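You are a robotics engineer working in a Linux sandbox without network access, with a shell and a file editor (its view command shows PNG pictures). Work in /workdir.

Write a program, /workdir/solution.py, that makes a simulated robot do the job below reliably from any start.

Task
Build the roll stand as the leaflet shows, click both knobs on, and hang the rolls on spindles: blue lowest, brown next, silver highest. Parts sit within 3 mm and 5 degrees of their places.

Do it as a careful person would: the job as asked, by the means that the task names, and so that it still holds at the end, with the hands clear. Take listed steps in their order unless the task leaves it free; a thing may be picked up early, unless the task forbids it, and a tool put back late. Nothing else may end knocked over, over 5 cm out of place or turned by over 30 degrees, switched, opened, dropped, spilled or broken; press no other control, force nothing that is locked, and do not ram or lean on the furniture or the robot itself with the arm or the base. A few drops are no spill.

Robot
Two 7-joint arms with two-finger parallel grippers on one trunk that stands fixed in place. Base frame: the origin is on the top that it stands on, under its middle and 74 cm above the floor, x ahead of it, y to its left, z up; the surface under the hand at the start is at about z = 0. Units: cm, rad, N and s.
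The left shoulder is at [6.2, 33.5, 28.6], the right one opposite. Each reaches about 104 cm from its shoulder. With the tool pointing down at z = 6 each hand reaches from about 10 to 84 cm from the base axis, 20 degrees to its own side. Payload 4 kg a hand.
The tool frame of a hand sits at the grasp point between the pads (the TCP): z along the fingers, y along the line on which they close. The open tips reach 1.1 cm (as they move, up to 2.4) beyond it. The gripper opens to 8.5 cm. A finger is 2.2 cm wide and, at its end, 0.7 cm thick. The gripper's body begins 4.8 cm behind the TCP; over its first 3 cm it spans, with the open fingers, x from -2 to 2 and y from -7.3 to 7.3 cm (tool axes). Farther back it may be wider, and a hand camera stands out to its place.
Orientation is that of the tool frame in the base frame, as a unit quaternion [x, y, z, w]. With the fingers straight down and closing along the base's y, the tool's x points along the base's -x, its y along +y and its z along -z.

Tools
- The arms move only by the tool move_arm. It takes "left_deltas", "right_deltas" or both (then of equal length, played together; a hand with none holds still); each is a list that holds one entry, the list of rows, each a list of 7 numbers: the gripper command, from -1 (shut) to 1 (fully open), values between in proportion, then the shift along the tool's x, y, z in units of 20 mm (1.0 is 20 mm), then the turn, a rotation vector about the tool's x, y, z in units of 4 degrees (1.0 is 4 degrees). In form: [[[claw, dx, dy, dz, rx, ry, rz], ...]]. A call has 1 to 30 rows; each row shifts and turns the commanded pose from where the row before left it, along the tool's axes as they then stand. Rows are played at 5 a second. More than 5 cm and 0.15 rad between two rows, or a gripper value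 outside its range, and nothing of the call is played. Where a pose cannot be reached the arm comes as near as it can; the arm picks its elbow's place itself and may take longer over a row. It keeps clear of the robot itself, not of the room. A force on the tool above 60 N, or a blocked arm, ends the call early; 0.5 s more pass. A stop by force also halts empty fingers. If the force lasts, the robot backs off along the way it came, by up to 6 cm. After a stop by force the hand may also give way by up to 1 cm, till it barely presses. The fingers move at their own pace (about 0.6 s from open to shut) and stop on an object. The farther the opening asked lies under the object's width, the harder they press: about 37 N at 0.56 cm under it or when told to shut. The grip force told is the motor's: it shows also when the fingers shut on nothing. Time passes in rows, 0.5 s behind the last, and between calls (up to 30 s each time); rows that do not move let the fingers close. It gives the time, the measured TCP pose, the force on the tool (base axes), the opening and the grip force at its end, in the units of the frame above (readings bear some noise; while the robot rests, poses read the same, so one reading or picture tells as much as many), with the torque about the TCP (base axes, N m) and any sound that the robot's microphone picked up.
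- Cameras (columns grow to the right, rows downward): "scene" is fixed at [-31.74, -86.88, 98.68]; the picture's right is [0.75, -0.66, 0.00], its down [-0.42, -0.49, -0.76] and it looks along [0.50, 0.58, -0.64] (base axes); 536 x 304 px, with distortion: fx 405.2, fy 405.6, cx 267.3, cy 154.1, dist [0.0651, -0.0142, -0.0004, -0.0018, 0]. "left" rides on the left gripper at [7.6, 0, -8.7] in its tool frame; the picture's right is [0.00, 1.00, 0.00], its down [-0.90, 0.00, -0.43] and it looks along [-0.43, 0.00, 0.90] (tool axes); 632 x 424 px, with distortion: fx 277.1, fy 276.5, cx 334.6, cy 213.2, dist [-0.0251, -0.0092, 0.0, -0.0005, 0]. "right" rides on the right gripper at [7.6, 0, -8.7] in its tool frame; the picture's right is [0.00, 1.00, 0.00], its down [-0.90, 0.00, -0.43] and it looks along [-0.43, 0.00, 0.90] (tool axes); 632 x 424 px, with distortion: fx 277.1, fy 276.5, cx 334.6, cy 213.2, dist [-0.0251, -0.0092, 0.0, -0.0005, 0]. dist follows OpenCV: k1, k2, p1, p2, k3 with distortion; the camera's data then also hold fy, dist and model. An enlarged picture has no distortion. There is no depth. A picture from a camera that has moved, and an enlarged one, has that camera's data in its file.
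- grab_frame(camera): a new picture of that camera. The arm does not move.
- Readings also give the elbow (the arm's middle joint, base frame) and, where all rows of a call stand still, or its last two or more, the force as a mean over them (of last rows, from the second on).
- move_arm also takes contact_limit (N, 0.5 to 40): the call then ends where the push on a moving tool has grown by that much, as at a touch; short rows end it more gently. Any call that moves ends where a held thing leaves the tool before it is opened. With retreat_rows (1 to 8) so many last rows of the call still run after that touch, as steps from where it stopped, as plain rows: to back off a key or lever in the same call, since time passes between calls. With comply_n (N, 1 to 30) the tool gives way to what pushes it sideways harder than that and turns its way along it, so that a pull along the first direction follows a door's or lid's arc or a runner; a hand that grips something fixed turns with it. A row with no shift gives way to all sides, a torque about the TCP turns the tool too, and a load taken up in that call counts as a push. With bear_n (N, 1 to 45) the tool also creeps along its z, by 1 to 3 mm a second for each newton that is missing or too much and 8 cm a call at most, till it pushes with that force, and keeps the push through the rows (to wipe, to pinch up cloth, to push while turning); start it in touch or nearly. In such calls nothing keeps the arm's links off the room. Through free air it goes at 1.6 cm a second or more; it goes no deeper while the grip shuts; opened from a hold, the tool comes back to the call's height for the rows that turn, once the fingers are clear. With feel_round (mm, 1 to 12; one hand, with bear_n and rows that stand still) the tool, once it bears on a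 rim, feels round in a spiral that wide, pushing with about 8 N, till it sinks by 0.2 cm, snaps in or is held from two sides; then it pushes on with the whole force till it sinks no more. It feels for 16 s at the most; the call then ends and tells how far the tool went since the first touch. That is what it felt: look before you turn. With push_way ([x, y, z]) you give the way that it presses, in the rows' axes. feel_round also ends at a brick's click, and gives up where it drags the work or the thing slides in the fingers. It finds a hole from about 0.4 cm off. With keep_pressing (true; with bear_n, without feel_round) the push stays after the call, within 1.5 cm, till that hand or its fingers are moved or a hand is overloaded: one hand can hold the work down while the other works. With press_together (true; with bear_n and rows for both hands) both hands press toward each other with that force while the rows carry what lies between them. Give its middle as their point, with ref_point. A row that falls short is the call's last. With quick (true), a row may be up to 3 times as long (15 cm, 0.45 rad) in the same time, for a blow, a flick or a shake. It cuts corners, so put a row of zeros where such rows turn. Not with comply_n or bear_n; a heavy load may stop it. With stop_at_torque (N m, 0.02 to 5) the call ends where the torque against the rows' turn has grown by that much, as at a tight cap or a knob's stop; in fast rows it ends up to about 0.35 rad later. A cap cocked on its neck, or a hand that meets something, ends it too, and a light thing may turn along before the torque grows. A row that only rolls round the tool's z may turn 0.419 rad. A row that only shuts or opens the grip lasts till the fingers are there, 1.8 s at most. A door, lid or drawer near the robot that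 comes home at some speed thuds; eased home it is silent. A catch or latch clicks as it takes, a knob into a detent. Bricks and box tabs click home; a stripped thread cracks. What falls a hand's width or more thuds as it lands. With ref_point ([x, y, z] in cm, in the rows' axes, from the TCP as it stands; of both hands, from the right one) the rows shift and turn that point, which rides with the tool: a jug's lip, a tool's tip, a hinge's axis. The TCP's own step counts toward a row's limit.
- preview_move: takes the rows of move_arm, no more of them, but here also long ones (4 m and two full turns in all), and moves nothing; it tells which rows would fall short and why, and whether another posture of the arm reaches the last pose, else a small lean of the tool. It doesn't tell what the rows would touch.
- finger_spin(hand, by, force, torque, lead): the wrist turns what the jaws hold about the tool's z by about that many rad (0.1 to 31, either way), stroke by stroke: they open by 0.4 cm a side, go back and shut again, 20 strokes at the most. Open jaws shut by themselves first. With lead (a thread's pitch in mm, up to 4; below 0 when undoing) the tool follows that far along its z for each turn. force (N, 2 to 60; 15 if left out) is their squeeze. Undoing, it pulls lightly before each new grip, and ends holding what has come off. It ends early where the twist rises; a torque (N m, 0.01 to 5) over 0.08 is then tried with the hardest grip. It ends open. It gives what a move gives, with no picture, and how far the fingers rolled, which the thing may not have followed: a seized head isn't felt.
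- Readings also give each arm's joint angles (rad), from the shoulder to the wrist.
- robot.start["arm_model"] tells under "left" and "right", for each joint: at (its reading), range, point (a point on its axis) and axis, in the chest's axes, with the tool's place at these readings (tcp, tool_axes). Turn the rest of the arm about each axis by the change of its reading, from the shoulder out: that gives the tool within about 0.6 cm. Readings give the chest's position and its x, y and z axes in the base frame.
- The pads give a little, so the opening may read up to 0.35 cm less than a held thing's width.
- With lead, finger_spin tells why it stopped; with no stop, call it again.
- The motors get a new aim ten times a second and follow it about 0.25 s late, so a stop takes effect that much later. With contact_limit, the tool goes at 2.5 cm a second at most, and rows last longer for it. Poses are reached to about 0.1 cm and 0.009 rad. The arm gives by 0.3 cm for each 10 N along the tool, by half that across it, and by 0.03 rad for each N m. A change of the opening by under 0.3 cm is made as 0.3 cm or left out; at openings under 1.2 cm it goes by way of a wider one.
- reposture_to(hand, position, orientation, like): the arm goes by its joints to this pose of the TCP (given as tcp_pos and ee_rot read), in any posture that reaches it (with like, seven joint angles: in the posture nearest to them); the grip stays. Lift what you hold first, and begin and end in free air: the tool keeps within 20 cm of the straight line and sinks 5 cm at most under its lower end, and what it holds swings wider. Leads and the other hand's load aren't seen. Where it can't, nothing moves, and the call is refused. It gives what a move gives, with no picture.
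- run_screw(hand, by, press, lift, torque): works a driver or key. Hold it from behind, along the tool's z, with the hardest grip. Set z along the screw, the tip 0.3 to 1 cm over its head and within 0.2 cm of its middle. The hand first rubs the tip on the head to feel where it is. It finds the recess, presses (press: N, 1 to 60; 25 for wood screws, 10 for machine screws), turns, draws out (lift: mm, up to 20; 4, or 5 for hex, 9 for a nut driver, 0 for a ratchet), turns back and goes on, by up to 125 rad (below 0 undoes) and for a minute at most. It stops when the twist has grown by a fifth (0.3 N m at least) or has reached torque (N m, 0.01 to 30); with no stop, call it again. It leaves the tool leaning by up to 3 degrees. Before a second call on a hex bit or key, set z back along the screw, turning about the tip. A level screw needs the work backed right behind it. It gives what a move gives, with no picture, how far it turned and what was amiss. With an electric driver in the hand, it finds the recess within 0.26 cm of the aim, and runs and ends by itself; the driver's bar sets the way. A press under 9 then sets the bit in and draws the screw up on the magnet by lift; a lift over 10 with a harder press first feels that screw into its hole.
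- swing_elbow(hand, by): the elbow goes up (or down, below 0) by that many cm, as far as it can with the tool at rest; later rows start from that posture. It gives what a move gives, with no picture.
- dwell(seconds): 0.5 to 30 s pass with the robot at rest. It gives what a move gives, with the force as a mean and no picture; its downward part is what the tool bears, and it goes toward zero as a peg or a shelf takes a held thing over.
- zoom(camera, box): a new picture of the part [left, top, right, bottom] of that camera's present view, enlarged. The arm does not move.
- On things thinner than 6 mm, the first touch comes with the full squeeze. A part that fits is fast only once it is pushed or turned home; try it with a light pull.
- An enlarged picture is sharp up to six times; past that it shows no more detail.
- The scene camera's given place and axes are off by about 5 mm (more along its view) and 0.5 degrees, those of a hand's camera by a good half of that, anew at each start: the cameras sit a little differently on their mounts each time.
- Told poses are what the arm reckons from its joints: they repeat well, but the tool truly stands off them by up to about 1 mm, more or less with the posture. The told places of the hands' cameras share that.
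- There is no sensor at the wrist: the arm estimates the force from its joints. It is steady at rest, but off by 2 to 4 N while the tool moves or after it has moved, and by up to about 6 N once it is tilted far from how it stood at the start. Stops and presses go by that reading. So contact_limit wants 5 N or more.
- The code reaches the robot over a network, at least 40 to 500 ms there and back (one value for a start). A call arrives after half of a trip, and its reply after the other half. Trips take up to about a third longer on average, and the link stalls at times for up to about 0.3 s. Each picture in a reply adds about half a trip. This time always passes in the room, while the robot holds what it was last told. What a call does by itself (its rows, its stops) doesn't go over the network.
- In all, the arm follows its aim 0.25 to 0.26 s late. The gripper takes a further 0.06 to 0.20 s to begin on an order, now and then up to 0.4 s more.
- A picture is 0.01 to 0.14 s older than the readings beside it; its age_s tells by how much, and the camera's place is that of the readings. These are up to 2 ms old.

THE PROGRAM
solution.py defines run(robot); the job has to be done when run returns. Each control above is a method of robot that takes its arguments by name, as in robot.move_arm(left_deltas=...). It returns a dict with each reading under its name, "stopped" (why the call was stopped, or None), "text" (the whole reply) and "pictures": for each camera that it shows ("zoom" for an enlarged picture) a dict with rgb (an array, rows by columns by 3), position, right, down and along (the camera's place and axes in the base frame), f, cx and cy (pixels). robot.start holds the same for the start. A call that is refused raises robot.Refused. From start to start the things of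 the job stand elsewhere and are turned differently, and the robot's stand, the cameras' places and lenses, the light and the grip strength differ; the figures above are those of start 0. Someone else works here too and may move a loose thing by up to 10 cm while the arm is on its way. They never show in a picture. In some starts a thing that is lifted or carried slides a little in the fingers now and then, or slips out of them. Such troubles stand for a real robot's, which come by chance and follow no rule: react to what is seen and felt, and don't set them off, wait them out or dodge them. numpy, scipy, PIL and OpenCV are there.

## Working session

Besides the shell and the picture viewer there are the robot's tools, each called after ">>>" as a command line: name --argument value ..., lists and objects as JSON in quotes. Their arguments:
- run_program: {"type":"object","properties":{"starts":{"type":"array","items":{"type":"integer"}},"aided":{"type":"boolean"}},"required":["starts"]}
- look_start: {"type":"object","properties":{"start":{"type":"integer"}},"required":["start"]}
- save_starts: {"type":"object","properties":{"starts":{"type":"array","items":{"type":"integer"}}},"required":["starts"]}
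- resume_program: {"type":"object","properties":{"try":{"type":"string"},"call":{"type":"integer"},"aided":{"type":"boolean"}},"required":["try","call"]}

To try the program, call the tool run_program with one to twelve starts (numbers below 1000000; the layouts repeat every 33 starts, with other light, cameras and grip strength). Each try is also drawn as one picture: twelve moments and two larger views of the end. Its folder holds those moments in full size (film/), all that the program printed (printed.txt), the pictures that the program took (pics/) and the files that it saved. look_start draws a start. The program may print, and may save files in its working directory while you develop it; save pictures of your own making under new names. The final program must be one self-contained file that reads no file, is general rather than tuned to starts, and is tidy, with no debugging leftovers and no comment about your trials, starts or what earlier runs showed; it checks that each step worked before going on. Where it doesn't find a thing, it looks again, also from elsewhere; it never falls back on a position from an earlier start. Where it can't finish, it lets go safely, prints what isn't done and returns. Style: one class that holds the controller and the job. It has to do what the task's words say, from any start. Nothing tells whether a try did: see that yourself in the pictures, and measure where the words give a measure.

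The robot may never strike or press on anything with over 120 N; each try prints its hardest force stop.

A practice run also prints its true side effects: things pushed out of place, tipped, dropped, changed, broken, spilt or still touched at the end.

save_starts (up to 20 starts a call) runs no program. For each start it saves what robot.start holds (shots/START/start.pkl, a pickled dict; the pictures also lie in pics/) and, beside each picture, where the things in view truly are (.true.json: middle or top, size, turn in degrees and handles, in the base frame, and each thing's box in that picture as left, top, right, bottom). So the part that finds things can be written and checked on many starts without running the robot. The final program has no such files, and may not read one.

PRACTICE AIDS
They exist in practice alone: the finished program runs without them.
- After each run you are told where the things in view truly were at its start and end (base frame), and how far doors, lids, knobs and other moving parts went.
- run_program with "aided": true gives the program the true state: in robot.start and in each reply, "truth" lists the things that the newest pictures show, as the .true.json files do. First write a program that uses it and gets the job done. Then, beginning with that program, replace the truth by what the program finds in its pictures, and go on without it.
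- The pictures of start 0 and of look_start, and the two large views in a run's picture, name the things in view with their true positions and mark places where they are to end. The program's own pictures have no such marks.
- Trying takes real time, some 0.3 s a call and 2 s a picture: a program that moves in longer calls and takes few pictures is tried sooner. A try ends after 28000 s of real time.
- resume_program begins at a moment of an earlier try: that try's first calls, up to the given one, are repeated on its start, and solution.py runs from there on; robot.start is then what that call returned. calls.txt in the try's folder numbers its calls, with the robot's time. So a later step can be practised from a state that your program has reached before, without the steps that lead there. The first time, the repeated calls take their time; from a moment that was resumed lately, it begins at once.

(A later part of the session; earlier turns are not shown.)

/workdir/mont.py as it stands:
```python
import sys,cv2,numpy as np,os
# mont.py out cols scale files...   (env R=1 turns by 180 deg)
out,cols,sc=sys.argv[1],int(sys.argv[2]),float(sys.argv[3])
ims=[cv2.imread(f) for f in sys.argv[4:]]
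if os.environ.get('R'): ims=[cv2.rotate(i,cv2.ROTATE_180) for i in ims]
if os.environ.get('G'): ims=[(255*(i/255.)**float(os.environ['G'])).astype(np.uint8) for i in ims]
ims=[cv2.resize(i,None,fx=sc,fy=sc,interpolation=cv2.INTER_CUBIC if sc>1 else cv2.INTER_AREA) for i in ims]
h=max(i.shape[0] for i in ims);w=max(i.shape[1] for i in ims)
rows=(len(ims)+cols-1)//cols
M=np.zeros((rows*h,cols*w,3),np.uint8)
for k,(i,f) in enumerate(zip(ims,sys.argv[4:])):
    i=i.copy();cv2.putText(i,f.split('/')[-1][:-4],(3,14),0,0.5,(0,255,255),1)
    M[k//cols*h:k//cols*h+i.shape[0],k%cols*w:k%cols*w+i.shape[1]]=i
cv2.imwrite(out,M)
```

>>> run_program --starts '[519,553,574,590,625,659]'

```text
start 519: the program ran to its end; ended at 894 s after 423 calls; force stops 0; side effects: none; picture: runs/033_start519/film.png
truly, at the start (base frame, cm): roll stand base middle [35.6, -6.1, 1.0], turned 4.0 degrees; stepped end panel middle [42.5, 35.3, 8.9], turned -85.0 degrees; stepped end panel middle [47.2, 35.7, 8.9], turned -85.0 degrees; roll spindle middle [28.3, -36.3, 2.6], turned -89.0 degrees; small freezer bag roll middle [30.1, 34.2, 3.8], turned -85.0 degrees; roll spindle middle [33.1, -36.2, 2.6], turned -89.0 degrees; small parchment roll middle [37.4, 34.9, 3.9], turned -85.0 degrees; roll spindle middle [37.9, -36.2, 2.6], turned -89.0 degrees; small foil roll middle [14.9, 20.9, 2.4], turned 4.0 degrees; notched rail middle [48.4, -36.0, 2.5], turned -89.0 degrees; tie bar middle [43.2, -36.1, 2.3], turned -89.0 degrees; stud knob middle [22.2, -22.5, 2.1], turned 16.0 degrees; stud knob middle [16.0, -34.0, 1.1], turned 51.0 degrees; roll stand leaflet middle [62.5, 1.5, 13.3], turned -90.0 degrees; grey draining board middle [35.6, -36.2, 1.2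], turned -89.0 degrees; grey draining board middle [34.1, 34.6, 1.8], turned -85.0 degrees
truly, at the end (base frame, cm): roll stand base middle [35.6, -6.1, 1.0], turned 4.0 degrees; stepped end panel middle [46.8, -5.3, 8.9], turned -87.0 degrees; stepped end panel middle [24.4, -6.8, 8.9], turned -86.0 degrees; roll spindle middle [35.3, -0.6, 6.3], turned -176.0 degrees; small freezer bag roll middle [35.3, -0.7, 5.7], turned -176.0 degrees; roll spindle middle [35.6, -6.1, 8.3], turned 4.0 degrees; small parchment roll middle [35.7, -6.1, 7.7], turned -177.0 degrees; roll spindle middle [36.1, -11.6, 10.3], turned -176.0 degrees; small foil roll middle [35.9, -11.5, 9.7], turned 4.0 degrees; notched rail middle [35.1, 3.1, 4.7], turned 4.0 degrees; tie bar middle [36.1, -15.3, 15.1], turned 4.0 degrees; stud knob middle [47.4, -14.7, 16.6], turned -12.0 degrees; stud knob middle [25.0, -16.2, 16.6], turned 54.0 degrees; roll stand leaflet middle [62.5, 1.5, 13.3], turned -90.0 degrees; grey draining board middle [35.6, -36.2, 1.2], turned -89.0 degrees; grey draining board middle [34.1, 34.6, 1.8], turned -85.0 degrees
The stand is built and the three rolls hang on it.

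start 553: the program ran to its end; ended at 805 s after 396 calls; force stops 0; side effects: none; picture: runs/033_start553/film.png
truly, at the start (base frame, cm): roll stand base middle [29.7, -11.1, 1.0], turned 168.0 degrees; stepped end panel middle [42.2, 28.1, 8.9], turned -87.0 degrees; stepped end panel middle [46.9, 28.3, 8.9], turned -87.0 degrees; roll spindle middle [28.7, -42.0, 2.6], turned -90.0 degrees; small freezer bag roll middle [29.7, 27.4, 3.8], turned -87.0 degrees; roll spindle middle [33.5, -42.0, 2.6], turned -90.0 degrees; small parchment roll middle [37.0, 27.8, 3.9], turned -87.0 degrees; roll spindle middle [38.3, -42.0, 2.6], turned -90.0 degrees; small foil roll middle [16.4, 16.3, 2.5], turned 152.0 degrees; notched rail middle [48.8, -42.0, 2.5], turned -90.0 degrees; tie bar middle [43.6, -42.0, 2.3], turned -90.0 degrees; stud knob middle [22.1, -41.4, 2.1], turned 170.0 degrees; stud knob middle [16.0, -35.8, 1.1], turned 4.0 degrees; roll stand leaflet middle [62.5, -8.5, 13.3], turned -90.0 degrees; grey draining board middle [36.0, -42.0, 1.2], turned -90.0 degrees; grey draining board middle [33.7, 27.6, 1.8], turned -87.0 degrees
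truly, at the end (base frame, cm): roll stand base middle [29.8, -11.1, 1.0], turned 168.0 degrees; stepped end panel middle [40.8, -13.4, 8.9], turned -102.0 degrees; stepped end panel middle [18.7, -8.7, 8.9], turned -102.0 degrees; roll spindle middle [30.9, -5.7, 6.3], turned 168.0 degrees; small freezer bag roll middle [30.9, -5.7, 5.7], turned 168.0 degrees; roll spindle middle [28.5, -16.4, 10.3], turned -12.0 degrees; small parchment roll middle [29.6, -11.3, 7.7], turned -12.0 degrees; roll spindle middle [29.6, -11.1, 8.3], turned -12.0 degrees; small foil roll middle [28.6, -16.5, 9.7], turned -12.0 degrees; notched rail middle [31.7, -2.1, 4.7], turned -12.0 degrees; tie bar middle [27.8, -20.2, 15.1], turned -12.0 degrees; stud knob middle [38.8, -22.6, 16.6], turned 158.0 degrees; stud knob middle [16.8, -17.9, 16.6], turned -8.0 degrees; grey draining board middle [36.0, -42.0, 1.2], turned -90.0 degrees; roll stand leaflet middle [62.5, -8.5, 13.3], turned -90.0 degrees; grey draining board middle [33.7, 27.6, 1.8], turned -87.0 degrees
The stand is built and the three rolls hang on it.

start 574: the program ran to its end; ended at 801 s after 420 calls; force stops 0; side effects: none; picture: runs/033_start574/film.png
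truly, at the start (base frame, cm): roll stand base middle [33.7, 6.0, 1.0], turned 178.0 degrees; stepped end panel middle [41.3, 38.7, 8.9], turned -94.0 degrees; stepped end panel middle [46.0, 38.3, 8.9], turned -94.0 degrees; roll spindle middle [28.6, -26.9, 2.6], turned -89.0 degrees; small freezer bag roll middle [28.8, 39.6, 3.8], turned -94.0 degrees; roll spindle middle [33.4, -26.8, 2.6], turned -89.0 degrees; small parchment roll middle [36.1, 39.1, 3.9], turned -94.0 degrees; roll spindle middle [38.2, -26.7, 2.6], turned -89.0 degrees; small foil roll middle [21.5, 40.2, 3.5], turned -94.0 degrees; notched rail middle [48.7, -26.5, 2.5], turned -89.0 degrees; tie bar middle [43.5, -26.6, 2.3], turned -89.0 degrees; stud knob middle [16.7, -12.4, 1.1], turned -66.0 degrees; roll stand leaflet middle [62.5, 6.5, 13.3], turned -90.0 degrees; grey draining board middle [35.9, -26.7, 1.2], turned -89.0 degrees; grey draining board middle [32.8, 39.3, 1.8], turned -94.0 degrees
truly, at the end (base frame, cm): roll stand base middle [33.7, 6.0, 1.0], turned 178.0 degrees; stepped end panel middle [22.4, 6.2, 8.9], turned -92.0 degrees; stepped end panel middle [45.0, 5.7, 8.9], turned -91.0 degrees; roll spindle middle [33.9, 11.4, 6.3], turned 179.0 degrees; small freezer bag roll middle [33.9, 11.5, 5.7], turned 179.0 degrees; roll spindle middle [33.7, 5.9, 8.3], turned -2.0 degrees; small parchment roll middle [33.7, 5.8, 7.7], turned -2.0 degrees; roll spindle middle [33.5, 0.4, 10.3], turned 178.0 degrees; small foil roll middle [33.6, 0.5, 9.7], turned 179.0 degrees; notched rail middle [34.0, 15.2, 4.7], turned -2.0 degrees; tie bar middle [33.6, -3.4, 15.1], turned -1.0 degrees; roll stand leaflet middle [62.5, 6.5, 13.3], turned -90.0 degrees; grey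 draining board middle [35.9, -26.7, 1.2], turned -89.0 degrees; grey draining board middle [32.8, 39.3, 1.8], turned -94.0 degrees
The stand is built and the three rolls hang on it.

start 590: the program ran to its end; ended at 1080 s after 546 calls; force stops 0; side effects: none; picture: runs/033_start590/film.png
truly, at the start (base frame, cm): roll stand base middle [30.3, 12.6, 1.0], turned 84.0 degrees; stepped end panel middle [41.9, 45.4, 8.9], turned -92.0 degrees; stepped end panel middle [46.6, 45.2, 8.9], turned -92.0 degrees; roll spindle middle [28.7, -22.0, 2.6], turned -90.0 degrees; small freezer bag roll middle [29.4, 45.8, 3.8], turned -92.0 degrees; roll spindle middle [33.5, -22.0, 2.6], turned -90.0 degrees; small parchment roll middle [36.7, 45.6, 3.9], turned -92.0 degrees; roll spindle middle [38.3, -22.0, 2.6], turned -90.0 degrees; small foil roll middle [22.1, 46.0, 3.5], turned -92.0 degrees; notched rail middle [48.8, -22.0, 2.5], turned -90.0 degrees; tie bar middle [43.6, -22.0, 2.3], turned -90.0 degrees; stud knob middle [14.6, -11.1, 1.1], turned -178.0 degrees; grey draining board middle [36.0, -22.0, 1.2], turned -90.0 degrees; roll stand leaflet middle [61.0, 16.6, 13.3], turned -89.0 degrees; grey draining board middle [33.4, 45.7, 1.8], turned -92.0 degrees
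truly, at the end (base frame, cm): roll stand base middle [30.3, 12.6, 1.0], turned 84.0 degrees; stepped end panel middle [31.5, 23.8, 8.9], turned 174.0 degrees; stepped end panel middle [29.0, 1.3, 8.9], turned 174.0 degrees; roll spindle middle [35.7, 12.0, 6.3], turned -96.0 degrees; small freezer bag roll middle [35.8, 12.0, 5.7], turned -96.0 degrees; roll spindle middle [30.2, 12.6, 8.3], turned -96.0 degrees; small parchment roll middle [30.3, 12.5, 7.7], turned -96.0 degrees; roll spindle middle [24.8, 13.3, 10.3], turned 84.0 degrees; small foil roll middle [24.8, 13.2, 9.7], turned -96.0 degrees; notched rail middle [39.5, 11.6, 4.7], turned -96.0 degrees; tie bar middle [21.0, 13.5, 15.1], turned -96.0 degrees; stud knob middle [19.7, 2.3, 16.6], turned 174.0 degrees; stud knob middle [22.2, 24.8, 16.6], turned 10.0 degrees; grey draining board middle [36.0, -22.0, 1.2], turned -90.0 degrees; roll stand leaflet middle [61.0, 16.6, 13.3], turned -89.0 degrees; grey draining board middle [33.4, 45.7, 1.8], turned -92.0 degrees
Trouble: the left hand has no proper hold on the knob 1 (0.0).
Trouble: the silver roll's spindle does not go into its notches.
Trouble: the spindle 1 slipped out of the right hand.
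The stand is built and the three rolls hang on it.

start 625: the program ran to its end; ended at 916 s after 455 calls; force stops 0; side effects: none; picture: runs/033_start625/film.png
truly, at the start (base frame, cm): roll stand base middle [30.2, 10.5, 1.0], turned 3.0 degrees; stepped end panel middle [42.8, 43.8, 8.9], turned -83.0 degrees; stepped end panel middle [47.4, 44.4, 8.9], turned -83.0 degrees; roll spindle middle [28.7, -22.0, 2.6], turned -90.0 degrees; small freezer bag roll middle [30.4, 42.2, 3.8], turned -83.0 degrees; roll spindle middle [33.5, -22.0, 2.6], turned -90.0 degrees; small parchment roll middle [37.6, 43.1, 3.9], turned -83.0 degrees; roll spindle middle [38.3, -22.0, 2.6], turned -90.0 degrees; small foil roll middle [14.6, 44.4, 2.4], turned 171.0 degrees; notched rail middle [48.8, -22.0, 2.5], turned -90.0 degrees; tie bar middle [43.6, -22.0, 2.3], turned -90.0 degrees; stud knob middle [11.1, -15.9, 1.1], turned -170.0 degrees; stud knob middle [17.4, -9.7, 1.1], turned -167.0 degrees; roll stand leaflet middle [62.7, 10.9, 13.3], turned -91.0 degrees; grey draining board middle [36.0, -22.0, 1.2], turned -90.0 degrees; grey draining board middle [34.3, 42.7, 1.8], turned -83.0 degrees
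truly, at the end (base frame, cm): roll stand base middle [30.2, 10.5, 1.0], turned 3.0 degrees; stepped end panel middle [18.9, 9.8, 8.9], turned -87.0 degrees; stepped end panel middle [41.5, 11.1, 8.9], turned -87.0 degrees; roll spindle middle [29.9, 16.0, 6.3], turned -177.0 degrees; small freezer bag roll middle [29.9, 16.1, 5.7], turned -177.0 degrees; roll spindle middle [30.3, 10.4, 8.3], turned -177.0 degrees; small parchment roll middle [30.2, 10.4, 7.7], turned -176.0 degrees; roll spindle middle [30.6, 5.0, 10.3], turned -176.0 degrees; small foil roll middle [30.6, 4.9, 9.7], turned -176.0 degrees; notched rail middle [29.8, 19.7, 4.7], turned 3.0 degrees; tie bar middle [30.6, 1.2, 15.1], turned 3.0 degrees; stud knob middle [19.4, 0.4, 16.6], turned -168.0 degrees; stud knob middle [41.9, 1.8, 16.6], turned -162.0 degrees; grey draining board middle [36.0, -22.0, 1.2], turned -90.0 degrees; roll stand leaflet middle [62.7, 10.9, 13.3], turned -91.0 degrees; grey draining board middle [34.3, 42.7, 1.8], turned -83.0 degrees
Trouble: the silver is not where it was.
The stand is built and the three rolls hang on it.

start 659: the program ran to its end; ended at 829 s after 410 calls; force stops 0; side effects: none; picture: runs/033_start659/film.png
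truly, at the start (base frame, cm): roll stand base middle [34.6, -10.8, 1.0], turned -175.0 degrees; stepped end panel middle [39.7, 28.3, 8.9], turned -77.0 degrees; stepped end panel middle [44.3, 29.3, 8.9], turned -77.0 degrees; roll spindle middle [28.9, -43.7, 2.6], turned -89.0 degrees; small freezer bag roll middle [27.6, 25.4, 3.8], turned -77.0 degrees; roll spindle middle [33.7, -43.6, 2.6], turned -89.0 degrees; small parchment roll middle [34.7, 27.1, 3.9], turned -77.0 degrees; roll spindle middle [38.5, -43.6, 2.6], turned -89.0 degrees; small foil roll middle [15.1, 17.3, 2.4], turned -119.0 degrees; notched rail middle [49.0, -43.5, 2.5], turned -89.0 degrees; tie bar middle [43.8, -43.5, 2.3], turned -89.0 degrees; stud knob middle [22.3, -47.3, 2.1], turned 79.0 degrees; stud knob middle [17.0, -34.8, 1.1], turned 68.0 degrees; roll stand leaflet middle [62.5, -8.5, 13.3], turned -90.0 degrees; grey draining board middle [36.2, -43.6, 1.2], turned -89.0 degrees
truly, at the end (base frame, cm): roll stand base middle [34.6, -10.8, 1.0], turned -175.0 degrees; stepped end panel middle [23.4, -11.7, 8.9], turned -85.0 degrees; stepped end panel middle [45.9, -9.7, 8.9], turned -85.0 degrees; roll spindle middle [34.0, -5.2, 6.3], turned -175.0 degrees; small freezer bag roll middle [34.2, -5.1, 5.7], turned -175.0 degrees; roll spindle middle [35.1, -16.3, 10.3], turned 5.0 degrees; small parchment roll middle [34.7, -10.7, 7.7], turned -175.0 degrees; roll spindle middle [34.8, -10.8, 8.3], turned -175.0 degrees; small foil roll middle [35.1, -16.4, 9.7], turned 5.0 degrees; notched rail middle [33.8, -1.6, 4.7], turned 5.0 degrees; tie bar middle [35.5, -20.0, 15.1], turned -175.0 degrees; stud knob middle [46.8, -19.0, 16.6], turned 80.0 degrees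; stud knob middle [24.2, -21.1, 16.6], turned 73.0 degrees; roll stand leaflet middle [62.5, -8.5, 13.3], turned -90.0 degrees; grey draining board middle [36.2, -43.6, 1.2], turned -89.0 degrees; grey draining board middle [31.5, 26.3, 1.8], turned -77.0 degrees
The stand is built and the three rolls hang on it.
```

```bash
cd /workdir; cat meas.py; tail -1 ends2.txt; cat > ends3.txt <<'E'
519|35.6 -6.1 4|p 46.8 -5.3 8.9 -87;p 24.4 -6.8 8.9 -86;s 35.3 -0.6 6.3 -176;U 35.3 -0.7 5.7 -176;s 35.6 -6.1 8.3 4;B 35.7 -6.1 7.7 -177;s 36.1 -11.6 10.3 -176;F 35.9 -11.5 9.7 4;r 35.1 3.1 4.7 4;t 36.1 -15.3 15.1 4;k 47.4 -14.7 16.6 0;k 25.0 -16.2 16.6 0
553|29.8 -11.1 168|p 40.8 -13.4 8.9 -102;p 18.7 -8.7 8.9 -102;s 30.9 -5.7 6.3 168;U 30.9 -5.7 5.7 168;s 28.5 -16.4 10.3 -12;B 29.6 -11.3 7.7 -12;s 29.6 -11.1 8.3 -12;F 28.6 -16.5 9.7 -12;r 31.7 -2.1 4.7 -12;t 27.8 -20.2 15.1 -12;k 38.8 -22.6 16.6 0;k 16.8 -17.9 16.6 0
574|33.7 6.0 178|p 22.4 6.2 8.9 -92;p 45.0 5.7 8.9 -91;s 33.9 11.4 6.3 179;U 33.9 11.5 5.7 179;s 33.7 5.9 8.3 -2;B 33.7 5.8 7.7 -2;s 33.5 0.4 10.3 178;F 33.6 0.5 9.7 179;r 34.0 15.2 4.7 -2;t 33.6 -3.4 15.1 -1
590|30.3 12.6 84|p 31.5 23.8 8.9 174;p 29.0 1.3 8.9 174;s 35.7 12.0 6.3 -96;U 35.8 12.0 5.7 -96;s 30.2 12.6 8.3 -96;B 30.3 12.5 7.7 -96;s 24.8 13.3 10.3 84;F 24.8 13.2 9.7 -96;r 39.5 11.6 4.7 -96;t 21.0 13.5 15.1 -96;k 19.7 2.3 16.6 0;k 22.2 24.8 16.6 0
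625|30.2 10.5 3|p 18.9 9.8 8.9 -87;p 41.5 11.1 8.9 -87;s 29.9 16.0 6.3 -177;U 29.9 16.1 5.7 -177;s 30.3 10.4 8.3 -177;B 30.2 10.4 7.7 -176;s 30.6 5.0 10.3 -176;F 30.6 4.9 9.7 -176;r 29.8 19.7 4.7 3;t 30.6 1.2 15.1 3;k 19.4 0.4 16.6 0;k 41.9 1.8 16.6 0
659|34.6 -10.8 -175|p 23.4 -11.7 8.9 -85;p 45.9 -9.7 8.9 -85;s 34.0 -5.2 6.3 -175;U 34.2 -5.1 5.7 -175;s 35.1 -16.3 10.3 5;B 34.7 -10.7 7.7 -175;s 34.8 -10.8 8.3 -175;F 35.1 -16.4 9.7 5;r 33.8 -1.6 4.7 5;t 35.5 -20.0 15.1 -175;k 46.8 -19.0 16.6 0;k 24.2 -21.1 16.6 0
E
python3 meas.py < ends3.txt
```

```text
"""Offsets of the true end places from the nominal ones. Lines: start | base x y yaw | kind x y z yaw; ..."""
import sys, numpy as np
NOM={'p':[(-11.3,0,8.9),(11.3,0,8.9)],'r':[(0,-9.2,4.65)],'t':[(0,9.3,15.1)],'k':[(-11.3,9.3,16.62),(11.3,9.3,16.62)],
     's':[(0,5.5,10.25),(0,0,8.25),(0,-5.5,6.25)],'F':[(0,5.5,9.72)],'B':[(0,0,7.72)],'U':[(0,-5.5,5.72)]}
for line in sys.stdin:
    if not line.strip(): continue
    n,b,rest=line.split('|'); bx,by,yaw=map(float,b.split())
    items=[(w[0],np.array(list(map(float,w[1:])))) for w in map(str.split,rest.split(';'))]
    P={k:v for k,v in items}
    pp=[v for k,v in items if k=='p']; d=pp[1][:2]-pp[0][:2]; a=np.arctan2(d[1],d[0])
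    ex=np.array([np.cos(a),np.sin(a)]); ey=np.array([-ex[1],ex[0]])
    if (P['t'][:2]-[bx,by])@ey<0: ex,ey=-ex,-ey
    out=[];worst=0;wy=0
    for k,v in items:
        q=np.array([(v[:2]-[bx,by])@ex,(v[:2]-[bx,by])@ey,v[2]]); o=min((q-np.array(c) for c in NOM[k]),key=np.linalg.norm)
        dy=0 if k=='k' else abs((v[3]-yaw+45)%90-45); wy=max(wy,dy)
        worst=max(worst,np.linalg.norm(o)); out.append(f'{k}{np.linalg.norm(o)*10:.1f}')
    print(n.strip(),f'worst {worst*10:.1f} mm, {wy:.0f} deg |',' '.join(out))
484|28.0 20.3 -15|p 17.0 23.1 8.9 -105;p 38.9 17.4 8.9 -105;s 29.3 25.6 6.3 -15;U 29.3 25.4 5.7 -15;s 28.0 20.2 8.3 -15;B 27.8 20.3 7.7 -14;s 26.5 14.9 10.3 -15;F 26.5 15.0 9.7 166;r 30.3 29.1 4.7 165;t 25.5 11.3 15.1 -15;k 14.6 14.0 16.6 0;k 36.4 8.3 16.6 0
519 worst 1.4 mm, 1 deg | p0.9 p0.9 s0.8 U1.1 s0.5 B1.0 s1.4 F1.1 r1.3 t1.4 k1.2 k0.9
553 worst 2.8 mm, 0 deg | p0.7 p0.7 s0.7 U0.5 s1.8 B2.8 s2.1 F0.6 r0.5 t0.7 k1.3 k0.6
574 worst 2.0 mm, 1 deg | p0.5 p0.5 s1.4 U0.8 s1.1 B2.0 s1.4 F0.3 r1.1 t1.5
590 worst 1.5 mm, 0 deg | p0.6 p0.9 s0.8 U0.4 s1.1 B1.0 s1.1 F0.4 r0.8 t1.4 k1.5 k1.2
625 worst 1.8 mm, 1 deg | p0.5 p0.5 s0.5 U1.1 s1.5 B1.0 s1.0 F1.4 r1.4 t1.3 k1.8 k1.3
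659 worst 2.4 mm, 0 deg | p1.1 p1.1 s1.7 U2.4 s0.6 B1.4 s2.1 F1.2 r0.6 t1.0 k1.4 k0.5
```

View /workdir/runs/033_start574/film.png

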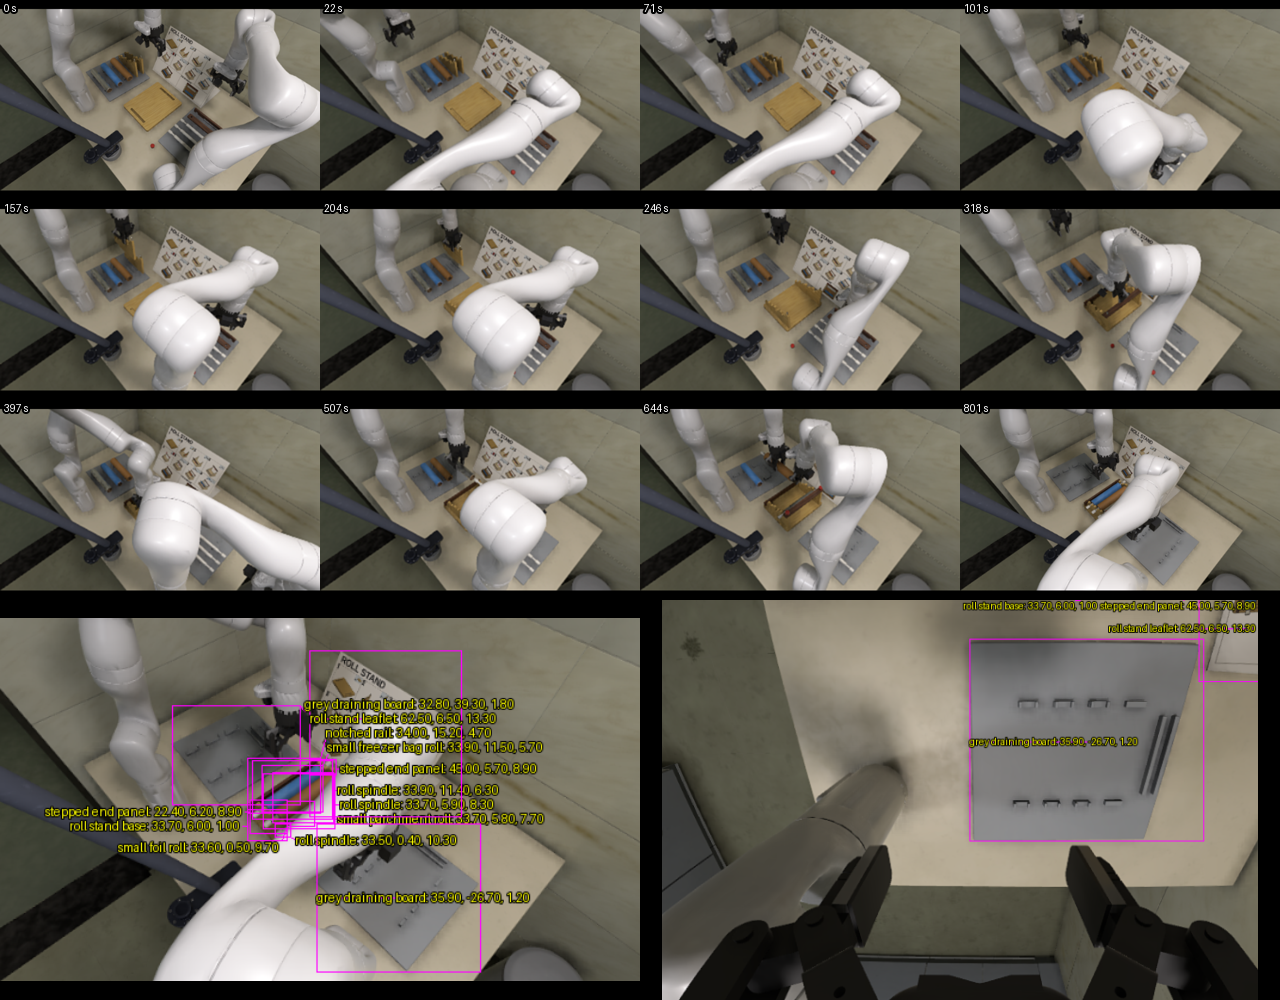

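```bash
cd /workdir; f=""; for n in 574; do for k in $(ls runs/033_start$n/pics/*.png | sort -t/ -k4 -n | tail -14 | awk 'NR%3==1'); do f="$f $k"; done; done; f="$f $(ls runs/033_start574/film/*.png | sed -n 11p)"; for n in 519 553 590 625 659; do f="$f $(ls runs/033_start$n/pics/*.png | sort -t/ -k4 -n | tail -1)"; done; python3 mont.py /tmp/m6.png 3 0.8 $f; echo $f
```

```text
runs/033_start574/pics/431_left.png runs/033_start574/pics/440_left.png runs/033_start574/pics/449_left.png runs/033_start574/pics/454_left.png runs/033_start574/pics/458_left.png runs/033_start574/film/10_644s.png runs/033_start519/pics/465_left.png runs/033_start553/pics/435_left.png runs/033_start590/pics/592_left.png runs/033_start625/pics/498_left.png runs/033_start659/pics/451_left.png
```

View /tmp/m6.png

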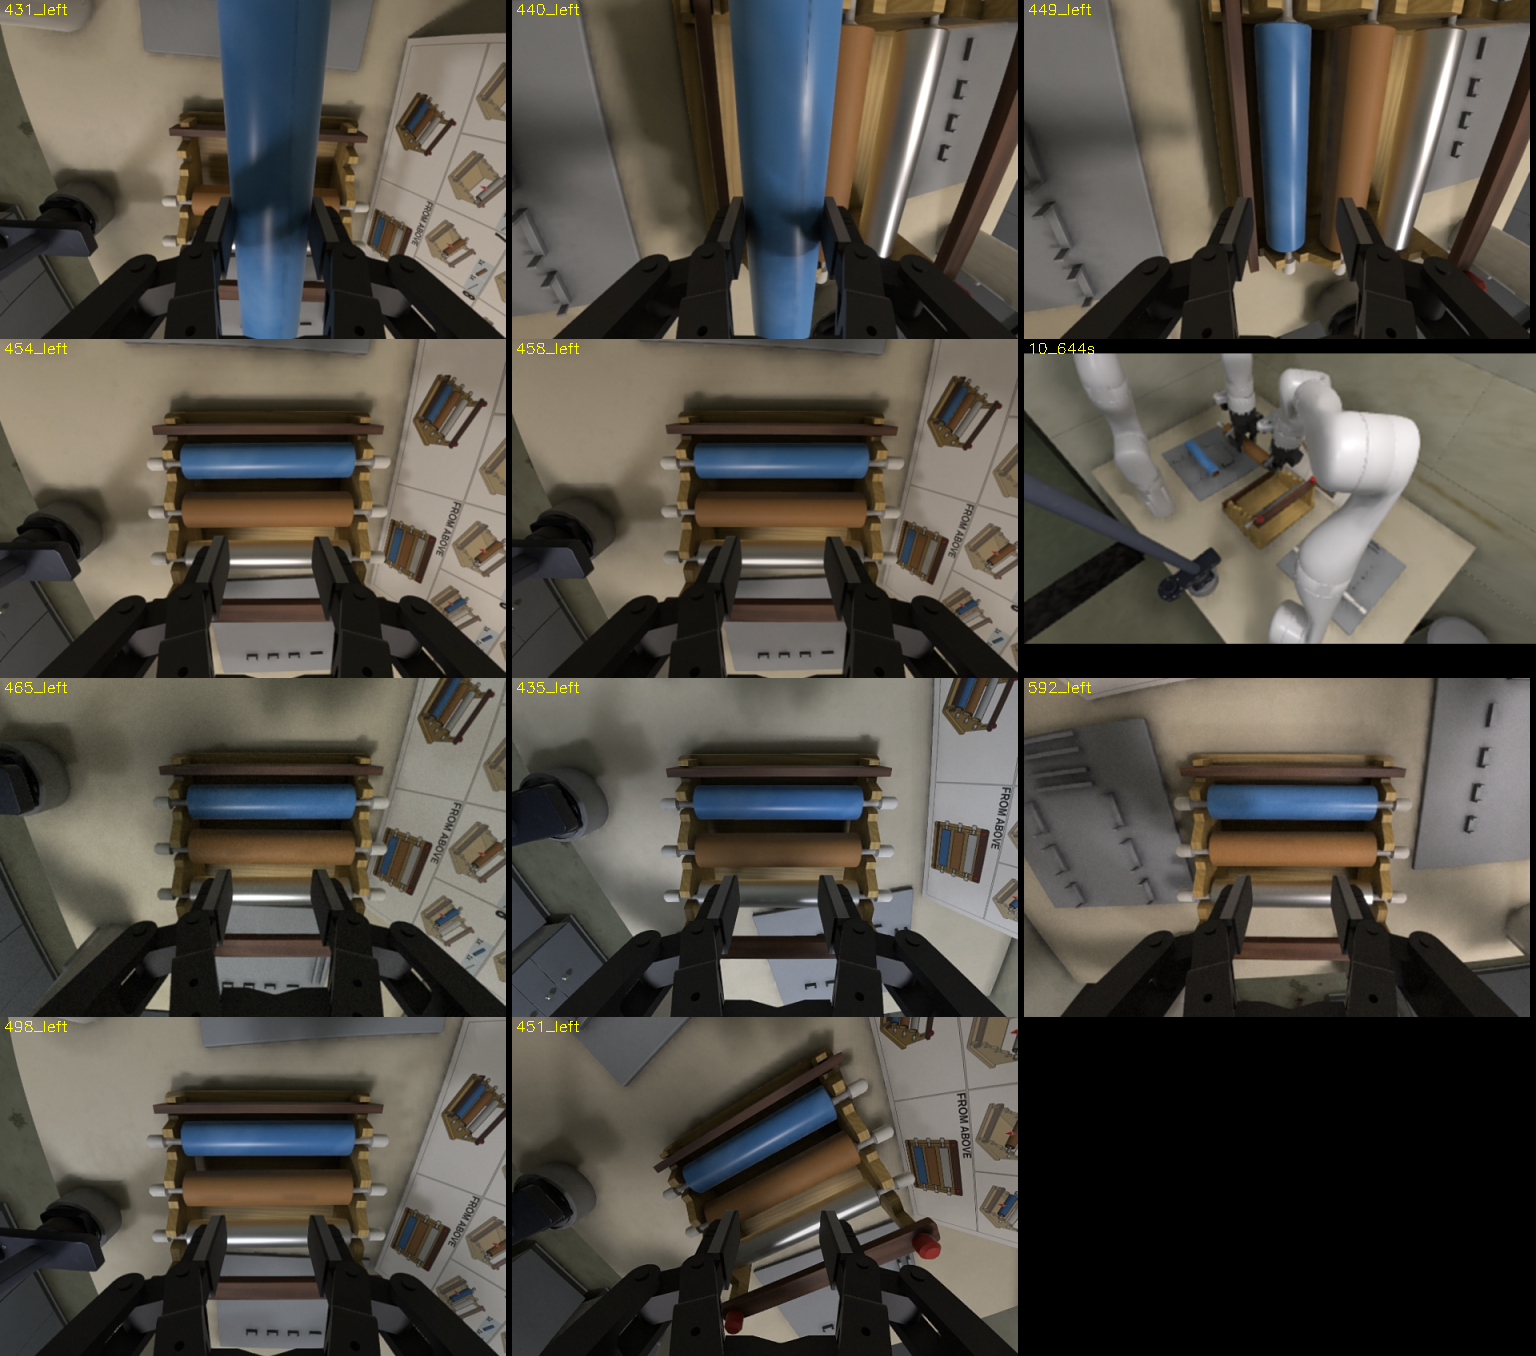

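>>> run_program --starts '[693,727,761,796,830,865]'

```text
start 693: the program ran to its end; ended at 953 s after 482 calls; force stops 0; side effects: none; picture: runs/034_start693/film.png
truly, at the start (base frame, cm): roll stand base middle [31.6, 3.2, 1.0], turned -151.0 degrees; stepped end panel middle [42.3, 36.3, 8.9], turned -90.0 degrees; stepped end panel middle [47.0, 36.3, 8.9], turned -90.0 degrees; roll spindle middle [28.7, -32.0, 2.6], turned -90.0 degrees; small freezer bag roll middle [29.8, 36.2, 3.8], turned -90.0 degrees; roll spindle middle [33.5, -32.0, 2.6], turned -90.0 degrees; small parchment roll middle [37.1, 36.3, 3.9], turned -90.0 degrees; roll spindle middle [38.3, -32.0, 2.6], turned -90.0 degrees; small foil roll middle [15.6, 22.6, 2.5], turned -171.0 degrees; notched rail middle [48.8, -32.0, 2.5], turned -90.0 degrees; tie bar middle [43.6, -32.0, 2.3], turned -90.0 degrees; stud knob middle [14.9, -16.9, 1.0], turned -136.0 degrees; stud knob middle [17.1, -35.7, 1.1], turned 169.0 degrees; roll stand leaflet middle [60.8, 10.7, 13.3], turned -91.0 degrees; grey draining board middle [36.0, -32.0, 1.2], turned -90.0 degrees
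truly, at the end (base frame, cm): roll stand base middle [31.6, 3.2, 1.0], turned -151.0 degrees; stepped end panel middle [41.4, 8.7, 8.9], turned 119.0 degrees; stepped end panel middle [21.7, -2.3, 8.9], turned 119.0 degrees; roll spindle middle [34.2, -1.6, 6.3], turned -151.0 degrees; small freezer bag roll middle [34.3, -1.6, 5.7], turned 29.0 degrees; roll spindle middle [31.5, 3.2, 8.3], turned 30.0 degrees; small parchment roll middle [31.7, 3.2, 7.7], turned 29.0 degrees; roll spindle middle [28.8, 8.0, 10.3], turned -151.0 degrees; small foil roll middle [29.0, 8.0, 9.7], turned 29.0 degrees; notched rail middle [36.1, -4.8, 4.7], turned -151.0 degrees; tie bar middle [27.1, 11.4, 15.1], turned -151.0 degrees; stud knob middle [17.1, 5.9, 16.6], turned -136.0 degrees; stud knob middle [36.9, 17.0, 16.6], turned 168.0 degrees; grey draining board middle [36.0, -32.0, 1.2], turned -90.0 degrees; roll stand leaflet middle [60.8, 10.7, 13.3], turned -91.0 degrees; grey draining board middle [33.8, 36.2, 1.8], turned -90.0 degrees
The stand is built and the three rolls hang on it.

start 727: the program ran to its end; ended at 896 s after 421 calls; force stops 0; side effects: none; picture: runs/034_start727/film.png
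truly, at the start (base frame, cm): roll stand base middle [27.3, 18.8, 1.0], turned -92.0 degrees; stepped end panel middle [40.7, 52.0, 8.9], turned -99.0 degrees; stepped end panel middle [45.3, 51.2, 8.9], turned -99.0 degrees; roll spindle middle [28.7, -13.4, 2.6], turned -90.0 degrees; small freezer bag roll middle [28.3, 53.9, 3.8], turned -99.0 degrees; roll spindle middle [33.5, -13.4, 2.6], turned -90.0 degrees; small parchment roll middle [35.6, 52.8, 3.9], turned -99.0 degrees; roll spindle middle [38.3, -13.4, 2.6], turned -90.0 degrees; small foil roll middle [12.9, 51.0, 2.3], turned 111.0 degrees; notched rail middle [48.8, -13.4, 2.5], turned -90.0 degrees; tie bar middle [43.6, -13.4, 2.3], turned -90.0 degrees; stud knob middle [12.5, -11.3, 1.1], turned -23.0 degrees; stud knob middle [21.4, -5.9, 2.1], turned 41.0 degrees; grey draining board middle [36.0, -13.4, 1.2], turned -90.0 degrees; roll stand leaflet middle [62.6, 23.0, 13.3], turned -91.0 degrees; grey draining board middle [32.3, 53.3, 1.8], turned -99.0 degrees
truly, at the end (base frame, cm): roll stand base middle [27.3, 18.8, 1.0], turned -92.0 degrees; stepped end panel middle [27.7, 30.1, 8.9], turned 178.0 degrees; stepped end panel middle [26.9, 7.5, 8.9], turned 178.0 degrees; roll spindle middle [32.8, 18.7, 6.3], turned -92.0 degrees; small freezer bag roll middle [32.7, 18.6, 5.7], turned -92.0 degrees; roll spindle middle [27.3, 18.9, 8.3], turned -92.0 degrees; small parchment roll middle [27.5, 18.8, 7.7], turned -92.0 degrees; roll spindle middle [21.8, 19.2, 10.3], turned -92.0 degrees; small foil roll middle [21.6, 19.1, 9.7], turned 88.0 degrees; notched rail middle [36.5, 18.5, 4.7], turned -92.0 degrees; tie bar middle [18.0, 19.2, 15.1], turned -92.0 degrees; stud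 knob middle [18.3, 30.5, 16.6], turned 96.0 degrees; stud knob middle [17.5, 7.9, 16.6], turned 40.0 degrees; grey draining board middle [36.0, -13.4, 1.2], turned -90.0 degrees; roll stand leaflet middle [62.6, 23.0, 13.3], turned -91.0 degrees; grey draining board middle [32.3, 53.3, 1.8], turned -99.0 degrees
The stand is built and the three rolls hang on it.

start 761: the program ran to its end; ended at 1122 s after 503 calls; force stops 0; side effects: none; picture: runs/034_start761/film.png
truly, at the start (base frame, cm): roll stand base middle [29.5, 14.5, 1.0], turned 62.0 degrees; stepped end panel middle [43.2, 48.6, 8.9], turned -92.0 degrees; stepped end panel middle [47.9, 48.4, 8.9], turned -92.0 degrees; roll spindle middle [28.7, -22.0, 2.6], turned -90.0 degrees; small freezer bag roll middle [30.7, 49.2, 3.8], turned -92.0 degrees; roll spindle middle [33.5, -22.0, 2.6], turned -90.0 degrees; small parchment roll middle [38.0, 48.8, 3.9], turned -92.0 degrees; roll spindle middle [38.3, -22.0, 2.6], turned -90.0 degrees; small foil roll middle [14.4, 46.7, 2.4], turned -171.0 degrees; notched rail middle [48.8, -22.0, 2.5], turned -90.0 degrees; tie bar middle [43.6, -22.0, 2.3], turned -90.0 degrees; stud knob middle [9.2, -6.2, 1.1], turned 51.0 degrees; stud knob middle [22.8, -18.2, 2.1], turned -165.0 degrees; roll stand leaflet middle [63.1, 9.5, 13.3], turned -90.0 degrees; grey draining board middle [36.0, -22.0, 1.2], turned -90.0 degrees; grey draining board middle [34.7, 49.0, 1.8], turned -92.0 degrees
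truly, at the end (base frame, cm): roll stand base middle [29.5, 14.5, 1.0], turned 62.0 degrees; stepped end panel middle [34.8, 24.5, 8.9], turned 152.0 degrees; stepped end panel middle [24.2, 4.6, 8.9], turned 152.0 degrees; roll spindle middle [34.4, 12.0, 6.3], turned -118.0 degrees; small freezer bag roll middle [34.3, 12.1, 5.7], turned -118.0 degrees; roll spindle middle [29.6, 14.7, 8.3], turned -118.0 degrees; small parchment roll middle [29.6, 14.5, 7.7], turned -118.0 degrees; roll spindle middle [24.6, 17.1, 10.3], turned 62.0 degrees; small foil roll middle [24.8, 17.3, 9.7], turned -118.0 degrees; notched rail middle [37.7, 10.2, 4.7], turned -118.0 degrees; tie bar middle [21.4, 19.0, 15.1], turned -118.0 degrees; stud knob middle [26.5, 28.9, 16.6], turned -6.0 degrees; stud knob middle [16.0, 9.0, 16.6], turned -162.0 degrees; grey draining board middle [36.0, -22.0, 1.2], turned -90.0 degrees; roll stand leaflet middle [63.1, 9.5, 13.3], turned -90.0 degrees; grey draining board middle [34.7, 49.0, 1.8], turned -92.0 degrees
Trouble: the knob did not click.
The stand is built and the three rolls hang on it.

start 796: the program ran to its end; ended at 1056 s after 480 calls; force stops 0; side effects: none; picture: runs/034_start796/film.png
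truly, at the start (base frame, cm): roll stand base middle [34.5, -11.9, 1.0], turned 91.0 degrees; stepped end panel middle [38.0, 21.0, 8.9], turned -98.0 degrees; stepped end panel middle [42.6, 20.3, 8.9], turned -98.0 degrees; roll spindle middle [27.6, -42.5, 2.6], turned -91.0 degrees; small freezer bag roll middle [31.4, 7.1, 3.0], turned 175.0 degrees; roll spindle middle [32.4, -42.5, 2.6], turned -91.0 degrees; small parchment roll middle [32.8, 21.7, 3.9], turned -98.0 degrees; roll spindle middle [37.2, -42.6, 2.6], turned -91.0 degrees; small foil roll middle [8.3, 17.8, 2.4], turned 151.0 degrees; notched rail middle [47.7, -42.7, 2.5], turned -91.0 degrees; tie bar middle [42.5, -42.6, 2.3], turned -91.0 degrees; stud knob middle [12.4, -27.0, 1.1], turned -58.0 degrees; roll stand leaflet middle [62.5, -9.6, 13.3], turned -90.0 degrees; grey draining board middle [34.9, -42.6, 1.2], turned -91.0 degrees
truly, at the end (base frame, cm): roll stand base middle [34.5, -11.9, 1.0], turned 91.0 degrees; stepped end panel middle [34.3, -0.5, 8.9], turned 1.0 degrees; stepped end panel middle [34.8, -23.2, 8.9], turned 1.0 degrees; roll spindle middle [29.0, -11.9, 6.3], turned -89.0 degrees; small freezer bag roll middle [29.0, -12.0, 5.7], turned 91.0 degrees; roll spindle middle [40.1, -11.7, 10.3], turned -89.0 degrees; small parchment roll middle [34.7, -11.8, 7.7], turned -89.0 degrees; roll spindle middle [34.6, -11.8, 8.3], turned 91.0 degrees; small foil roll middle [40.2, -11.7, 9.7], turned 91.0 degrees; notched rail middle [25.4, -12.0, 4.7], turned -89.0 degrees; tie bar middle [43.8, -11.6, 15.1], turned -89.0 degrees; stud knob middle [43.7, -0.3, 16.6], turned -133.0 degrees; stud knob middle [44.2, -23.0, 16.6], turned -55.0 degrees; grey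 draining board middle [34.9, -42.6, 1.2], turned -91.0 degrees; roll stand leaflet middle [62.5, -9.6, 13.3], turned -90.0 degrees; grey draining board middle [29.6, 22.2, 1.8], turned -98.0 degrees
Trouble: the knob 2 is not where it was.
Trouble: the blue is not where it was.
The stand is built and the three rolls hang on it.

start 830: the program ran to its end; ended at 2205 s after 647 calls; force stops 0; side effects: wraps foil broken; picture: runs/034_start830/film.png
truly, at the start (base frame, cm): roll stand base middle [36.6, 13.7, 1.0], turned -96.0 degrees; stepped end panel middle [44.5, 45.0, 8.9], turned -90.0 degrees; stepped end panel middle [49.2, 45.0, 8.9], turned -90.0 degrees; roll spindle middle [28.7, -22.0, 2.6], turned -90.0 degrees; small freezer bag roll middle [32.0, 45.0, 3.8], turned -90.0 degrees; roll spindle middle [33.5, -22.0, 2.6], turned -90.0 degrees; small parchment roll middle [39.3, 45.0, 3.9], turned -90.0 degrees; roll spindle middle [38.3, -22.0, 2.6], turned -90.0 degrees; small foil roll middle [16.8, 50.5, 1.7], turned -89.0 degrees; notched rail middle [48.8, -22.0, 2.5], turned -90.0 degrees; tie bar middle [43.6, -22.0, 2.3], turned -90.0 degrees; stud knob middle [15.1, -19.8, 1.1], turned -119.0 degrees; stud knob middle [15.5, -6.9, 1.1], turned 91.0 degrees; grey draining board middle [36.0, -22.0, 1.2], turned -90.0 degrees; roll stand leaflet middle [62.5, 11.5, 13.3], turned -90.0 degrees; grey draining board middle [36.0, 45.0, 1.8], turned -90.0 degrees
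truly, at the end (base frame, cm): roll stand base middle [36.6, 13.7, 1.0], turned -96.0 degrees; stepped end panel middle [35.6, 2.5, 8.9], turned 174.0 degrees; stepped end panel middle [37.9, 25.0, 8.9], turned 174.0 degrees; roll spindle middle [28.7, -22.0, 2.6], turned -90.0 degrees; small freezer bag roll middle [37.8, 43.8, 3.8], turned -96.0 degrees; roll spindle middle [33.5, -22.0, 2.6], turned -90.0 degrees; small parchment roll middle [45.0, 43.2, 3.9], turned -97.0 degrees; roll spindle middle [38.3, -22.0, 2.6], turned -90.0 degrees; small foil roll middle [27.0, 33.7, 3.1], turned -124.0 degrees; notched rail middle [45.9, 12.9, 4.7], turned 84.0 degrees; tie bar middle [27.5, 14.6, 15.1], turned -96.0 degrees; stud knob middle [26.2, 3.5, 16.6], turned -124.0 degrees; stud knob middle [28.5, 25.9, 16.6], turned 78.0 degrees; grey draining board middle [41.8, 43.5, 1.8], turned -97.0 degrees; grey draining board middle [36.0, -22.0, 1.2], turned -90.0 degrees; roll stand leaflet middle [63.9, 10.9, 13.3], turned -94.0 degrees
Trouble: the silver slipped out of the left hand.
Trouble: no hand could take the silver where it lay.
Trouble: the silver is not where it was.
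Trouble: the left hand has no proper hold on the silver (3.04).
Trouble: the left hand has no proper hold on the silver (3.04).
Trouble: the silver slipped out of the left hand.
Trouble: the left hand has no proper hold on the silver (2.93).
Trouble: the right hand has no proper hold on the silver (2.93).
Trouble: the left hand has no proper hold on the silver (2.96).
Trouble: the silver slipped out of the left hand.
Trouble: the silver is not where it was.
Trouble: the left hand has no proper hold on the silver (2.93).
Giving up: the silver could not be put in its place. Not in place: silver, brown, blue.

start 865: the program ran to its end; ended at 944 s after 465 calls; force stops 0; side effects: none; picture: runs/034_start865/film.png
truly, at the start (base frame, cm): roll stand base middle [24.6, -3.6, 1.0], turned -91.0 degrees; stepped end panel middle [37.7, 31.9, 8.9], turned -86.0 degrees; stepped end panel middle [42.4, 32.2, 8.9], turned -86.0 degrees; roll spindle middle [22.9, -34.4, 2.6], turned -91.0 degrees; small freezer bag roll middle [25.2, 31.0, 3.8], turned -86.0 degrees; roll spindle middle [27.7, -34.5, 2.6], turned -91.0 degrees; small parchment roll middle [32.5, 31.5, 3.9], turned -86.0 degrees; roll spindle middle [32.5, -34.6, 2.6], turned -91.0 degrees; small foil roll middle [7.8, 19.2, 2.3], turned -28.0 degrees; notched rail middle [43.0, -34.7, 2.5], turned -91.0 degrees; tie bar middle [37.8, -34.7, 2.3], turned -91.0 degrees; stud knob middle [17.8, -40.7, 2.1], turned 110.0 degrees; roll stand leaflet middle [57.0, -7.0, 13.3], turned -90.0 degrees; grey draining board middle [30.2, -34.5, 1.2], turned -91.0 degrees
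truly, at the end (base frame, cm): roll stand base middle [24.6, -3.6, 1.0], turned -91.0 degrees; stepped end panel middle [24.8, 7.6, 8.9], turned 179.0 degrees; stepped end panel middle [24.6, -14.9, 8.9], turned 179.0 degrees; roll spindle middle [30.1, -3.7, 6.3], turned -91.0 degrees; small freezer bag roll middle [30.1, -3.7, 5.7], turned 89.0 degrees; roll spindle middle [24.7, -3.6, 8.3], turned 90.0 degrees; small parchment roll middle [24.7, -3.7, 7.7], turned 89.0 degrees; roll spindle middle [19.2, -3.6, 10.3], turned -90.0 degrees; small foil roll middle [19.3, -3.4, 9.7], turned -90.0 degrees; notched rail middle [33.9, -3.8, 4.7], turned -90.0 degrees; tie bar middle [15.4, -3.4, 15.1], turned 89.0 degrees; stud knob middle [15.4, 7.8, 16.6], turned 109.0 degrees; stud knob middle [15.2, -14.8, 16.6], turned -28.0 degrees; roll stand leaflet middle [57.0, -7.0, 13.3], turned -90.0 degrees; grey draining board middle [29.2, 31.3, 1.8], turned -86.0 degrees; grey draining board middle [30.2, -34.5, 1.2], turned -91.0 degrees
Trouble: the tie bar does not go over its studs.
The stand is built and the three rolls hang on it.
```

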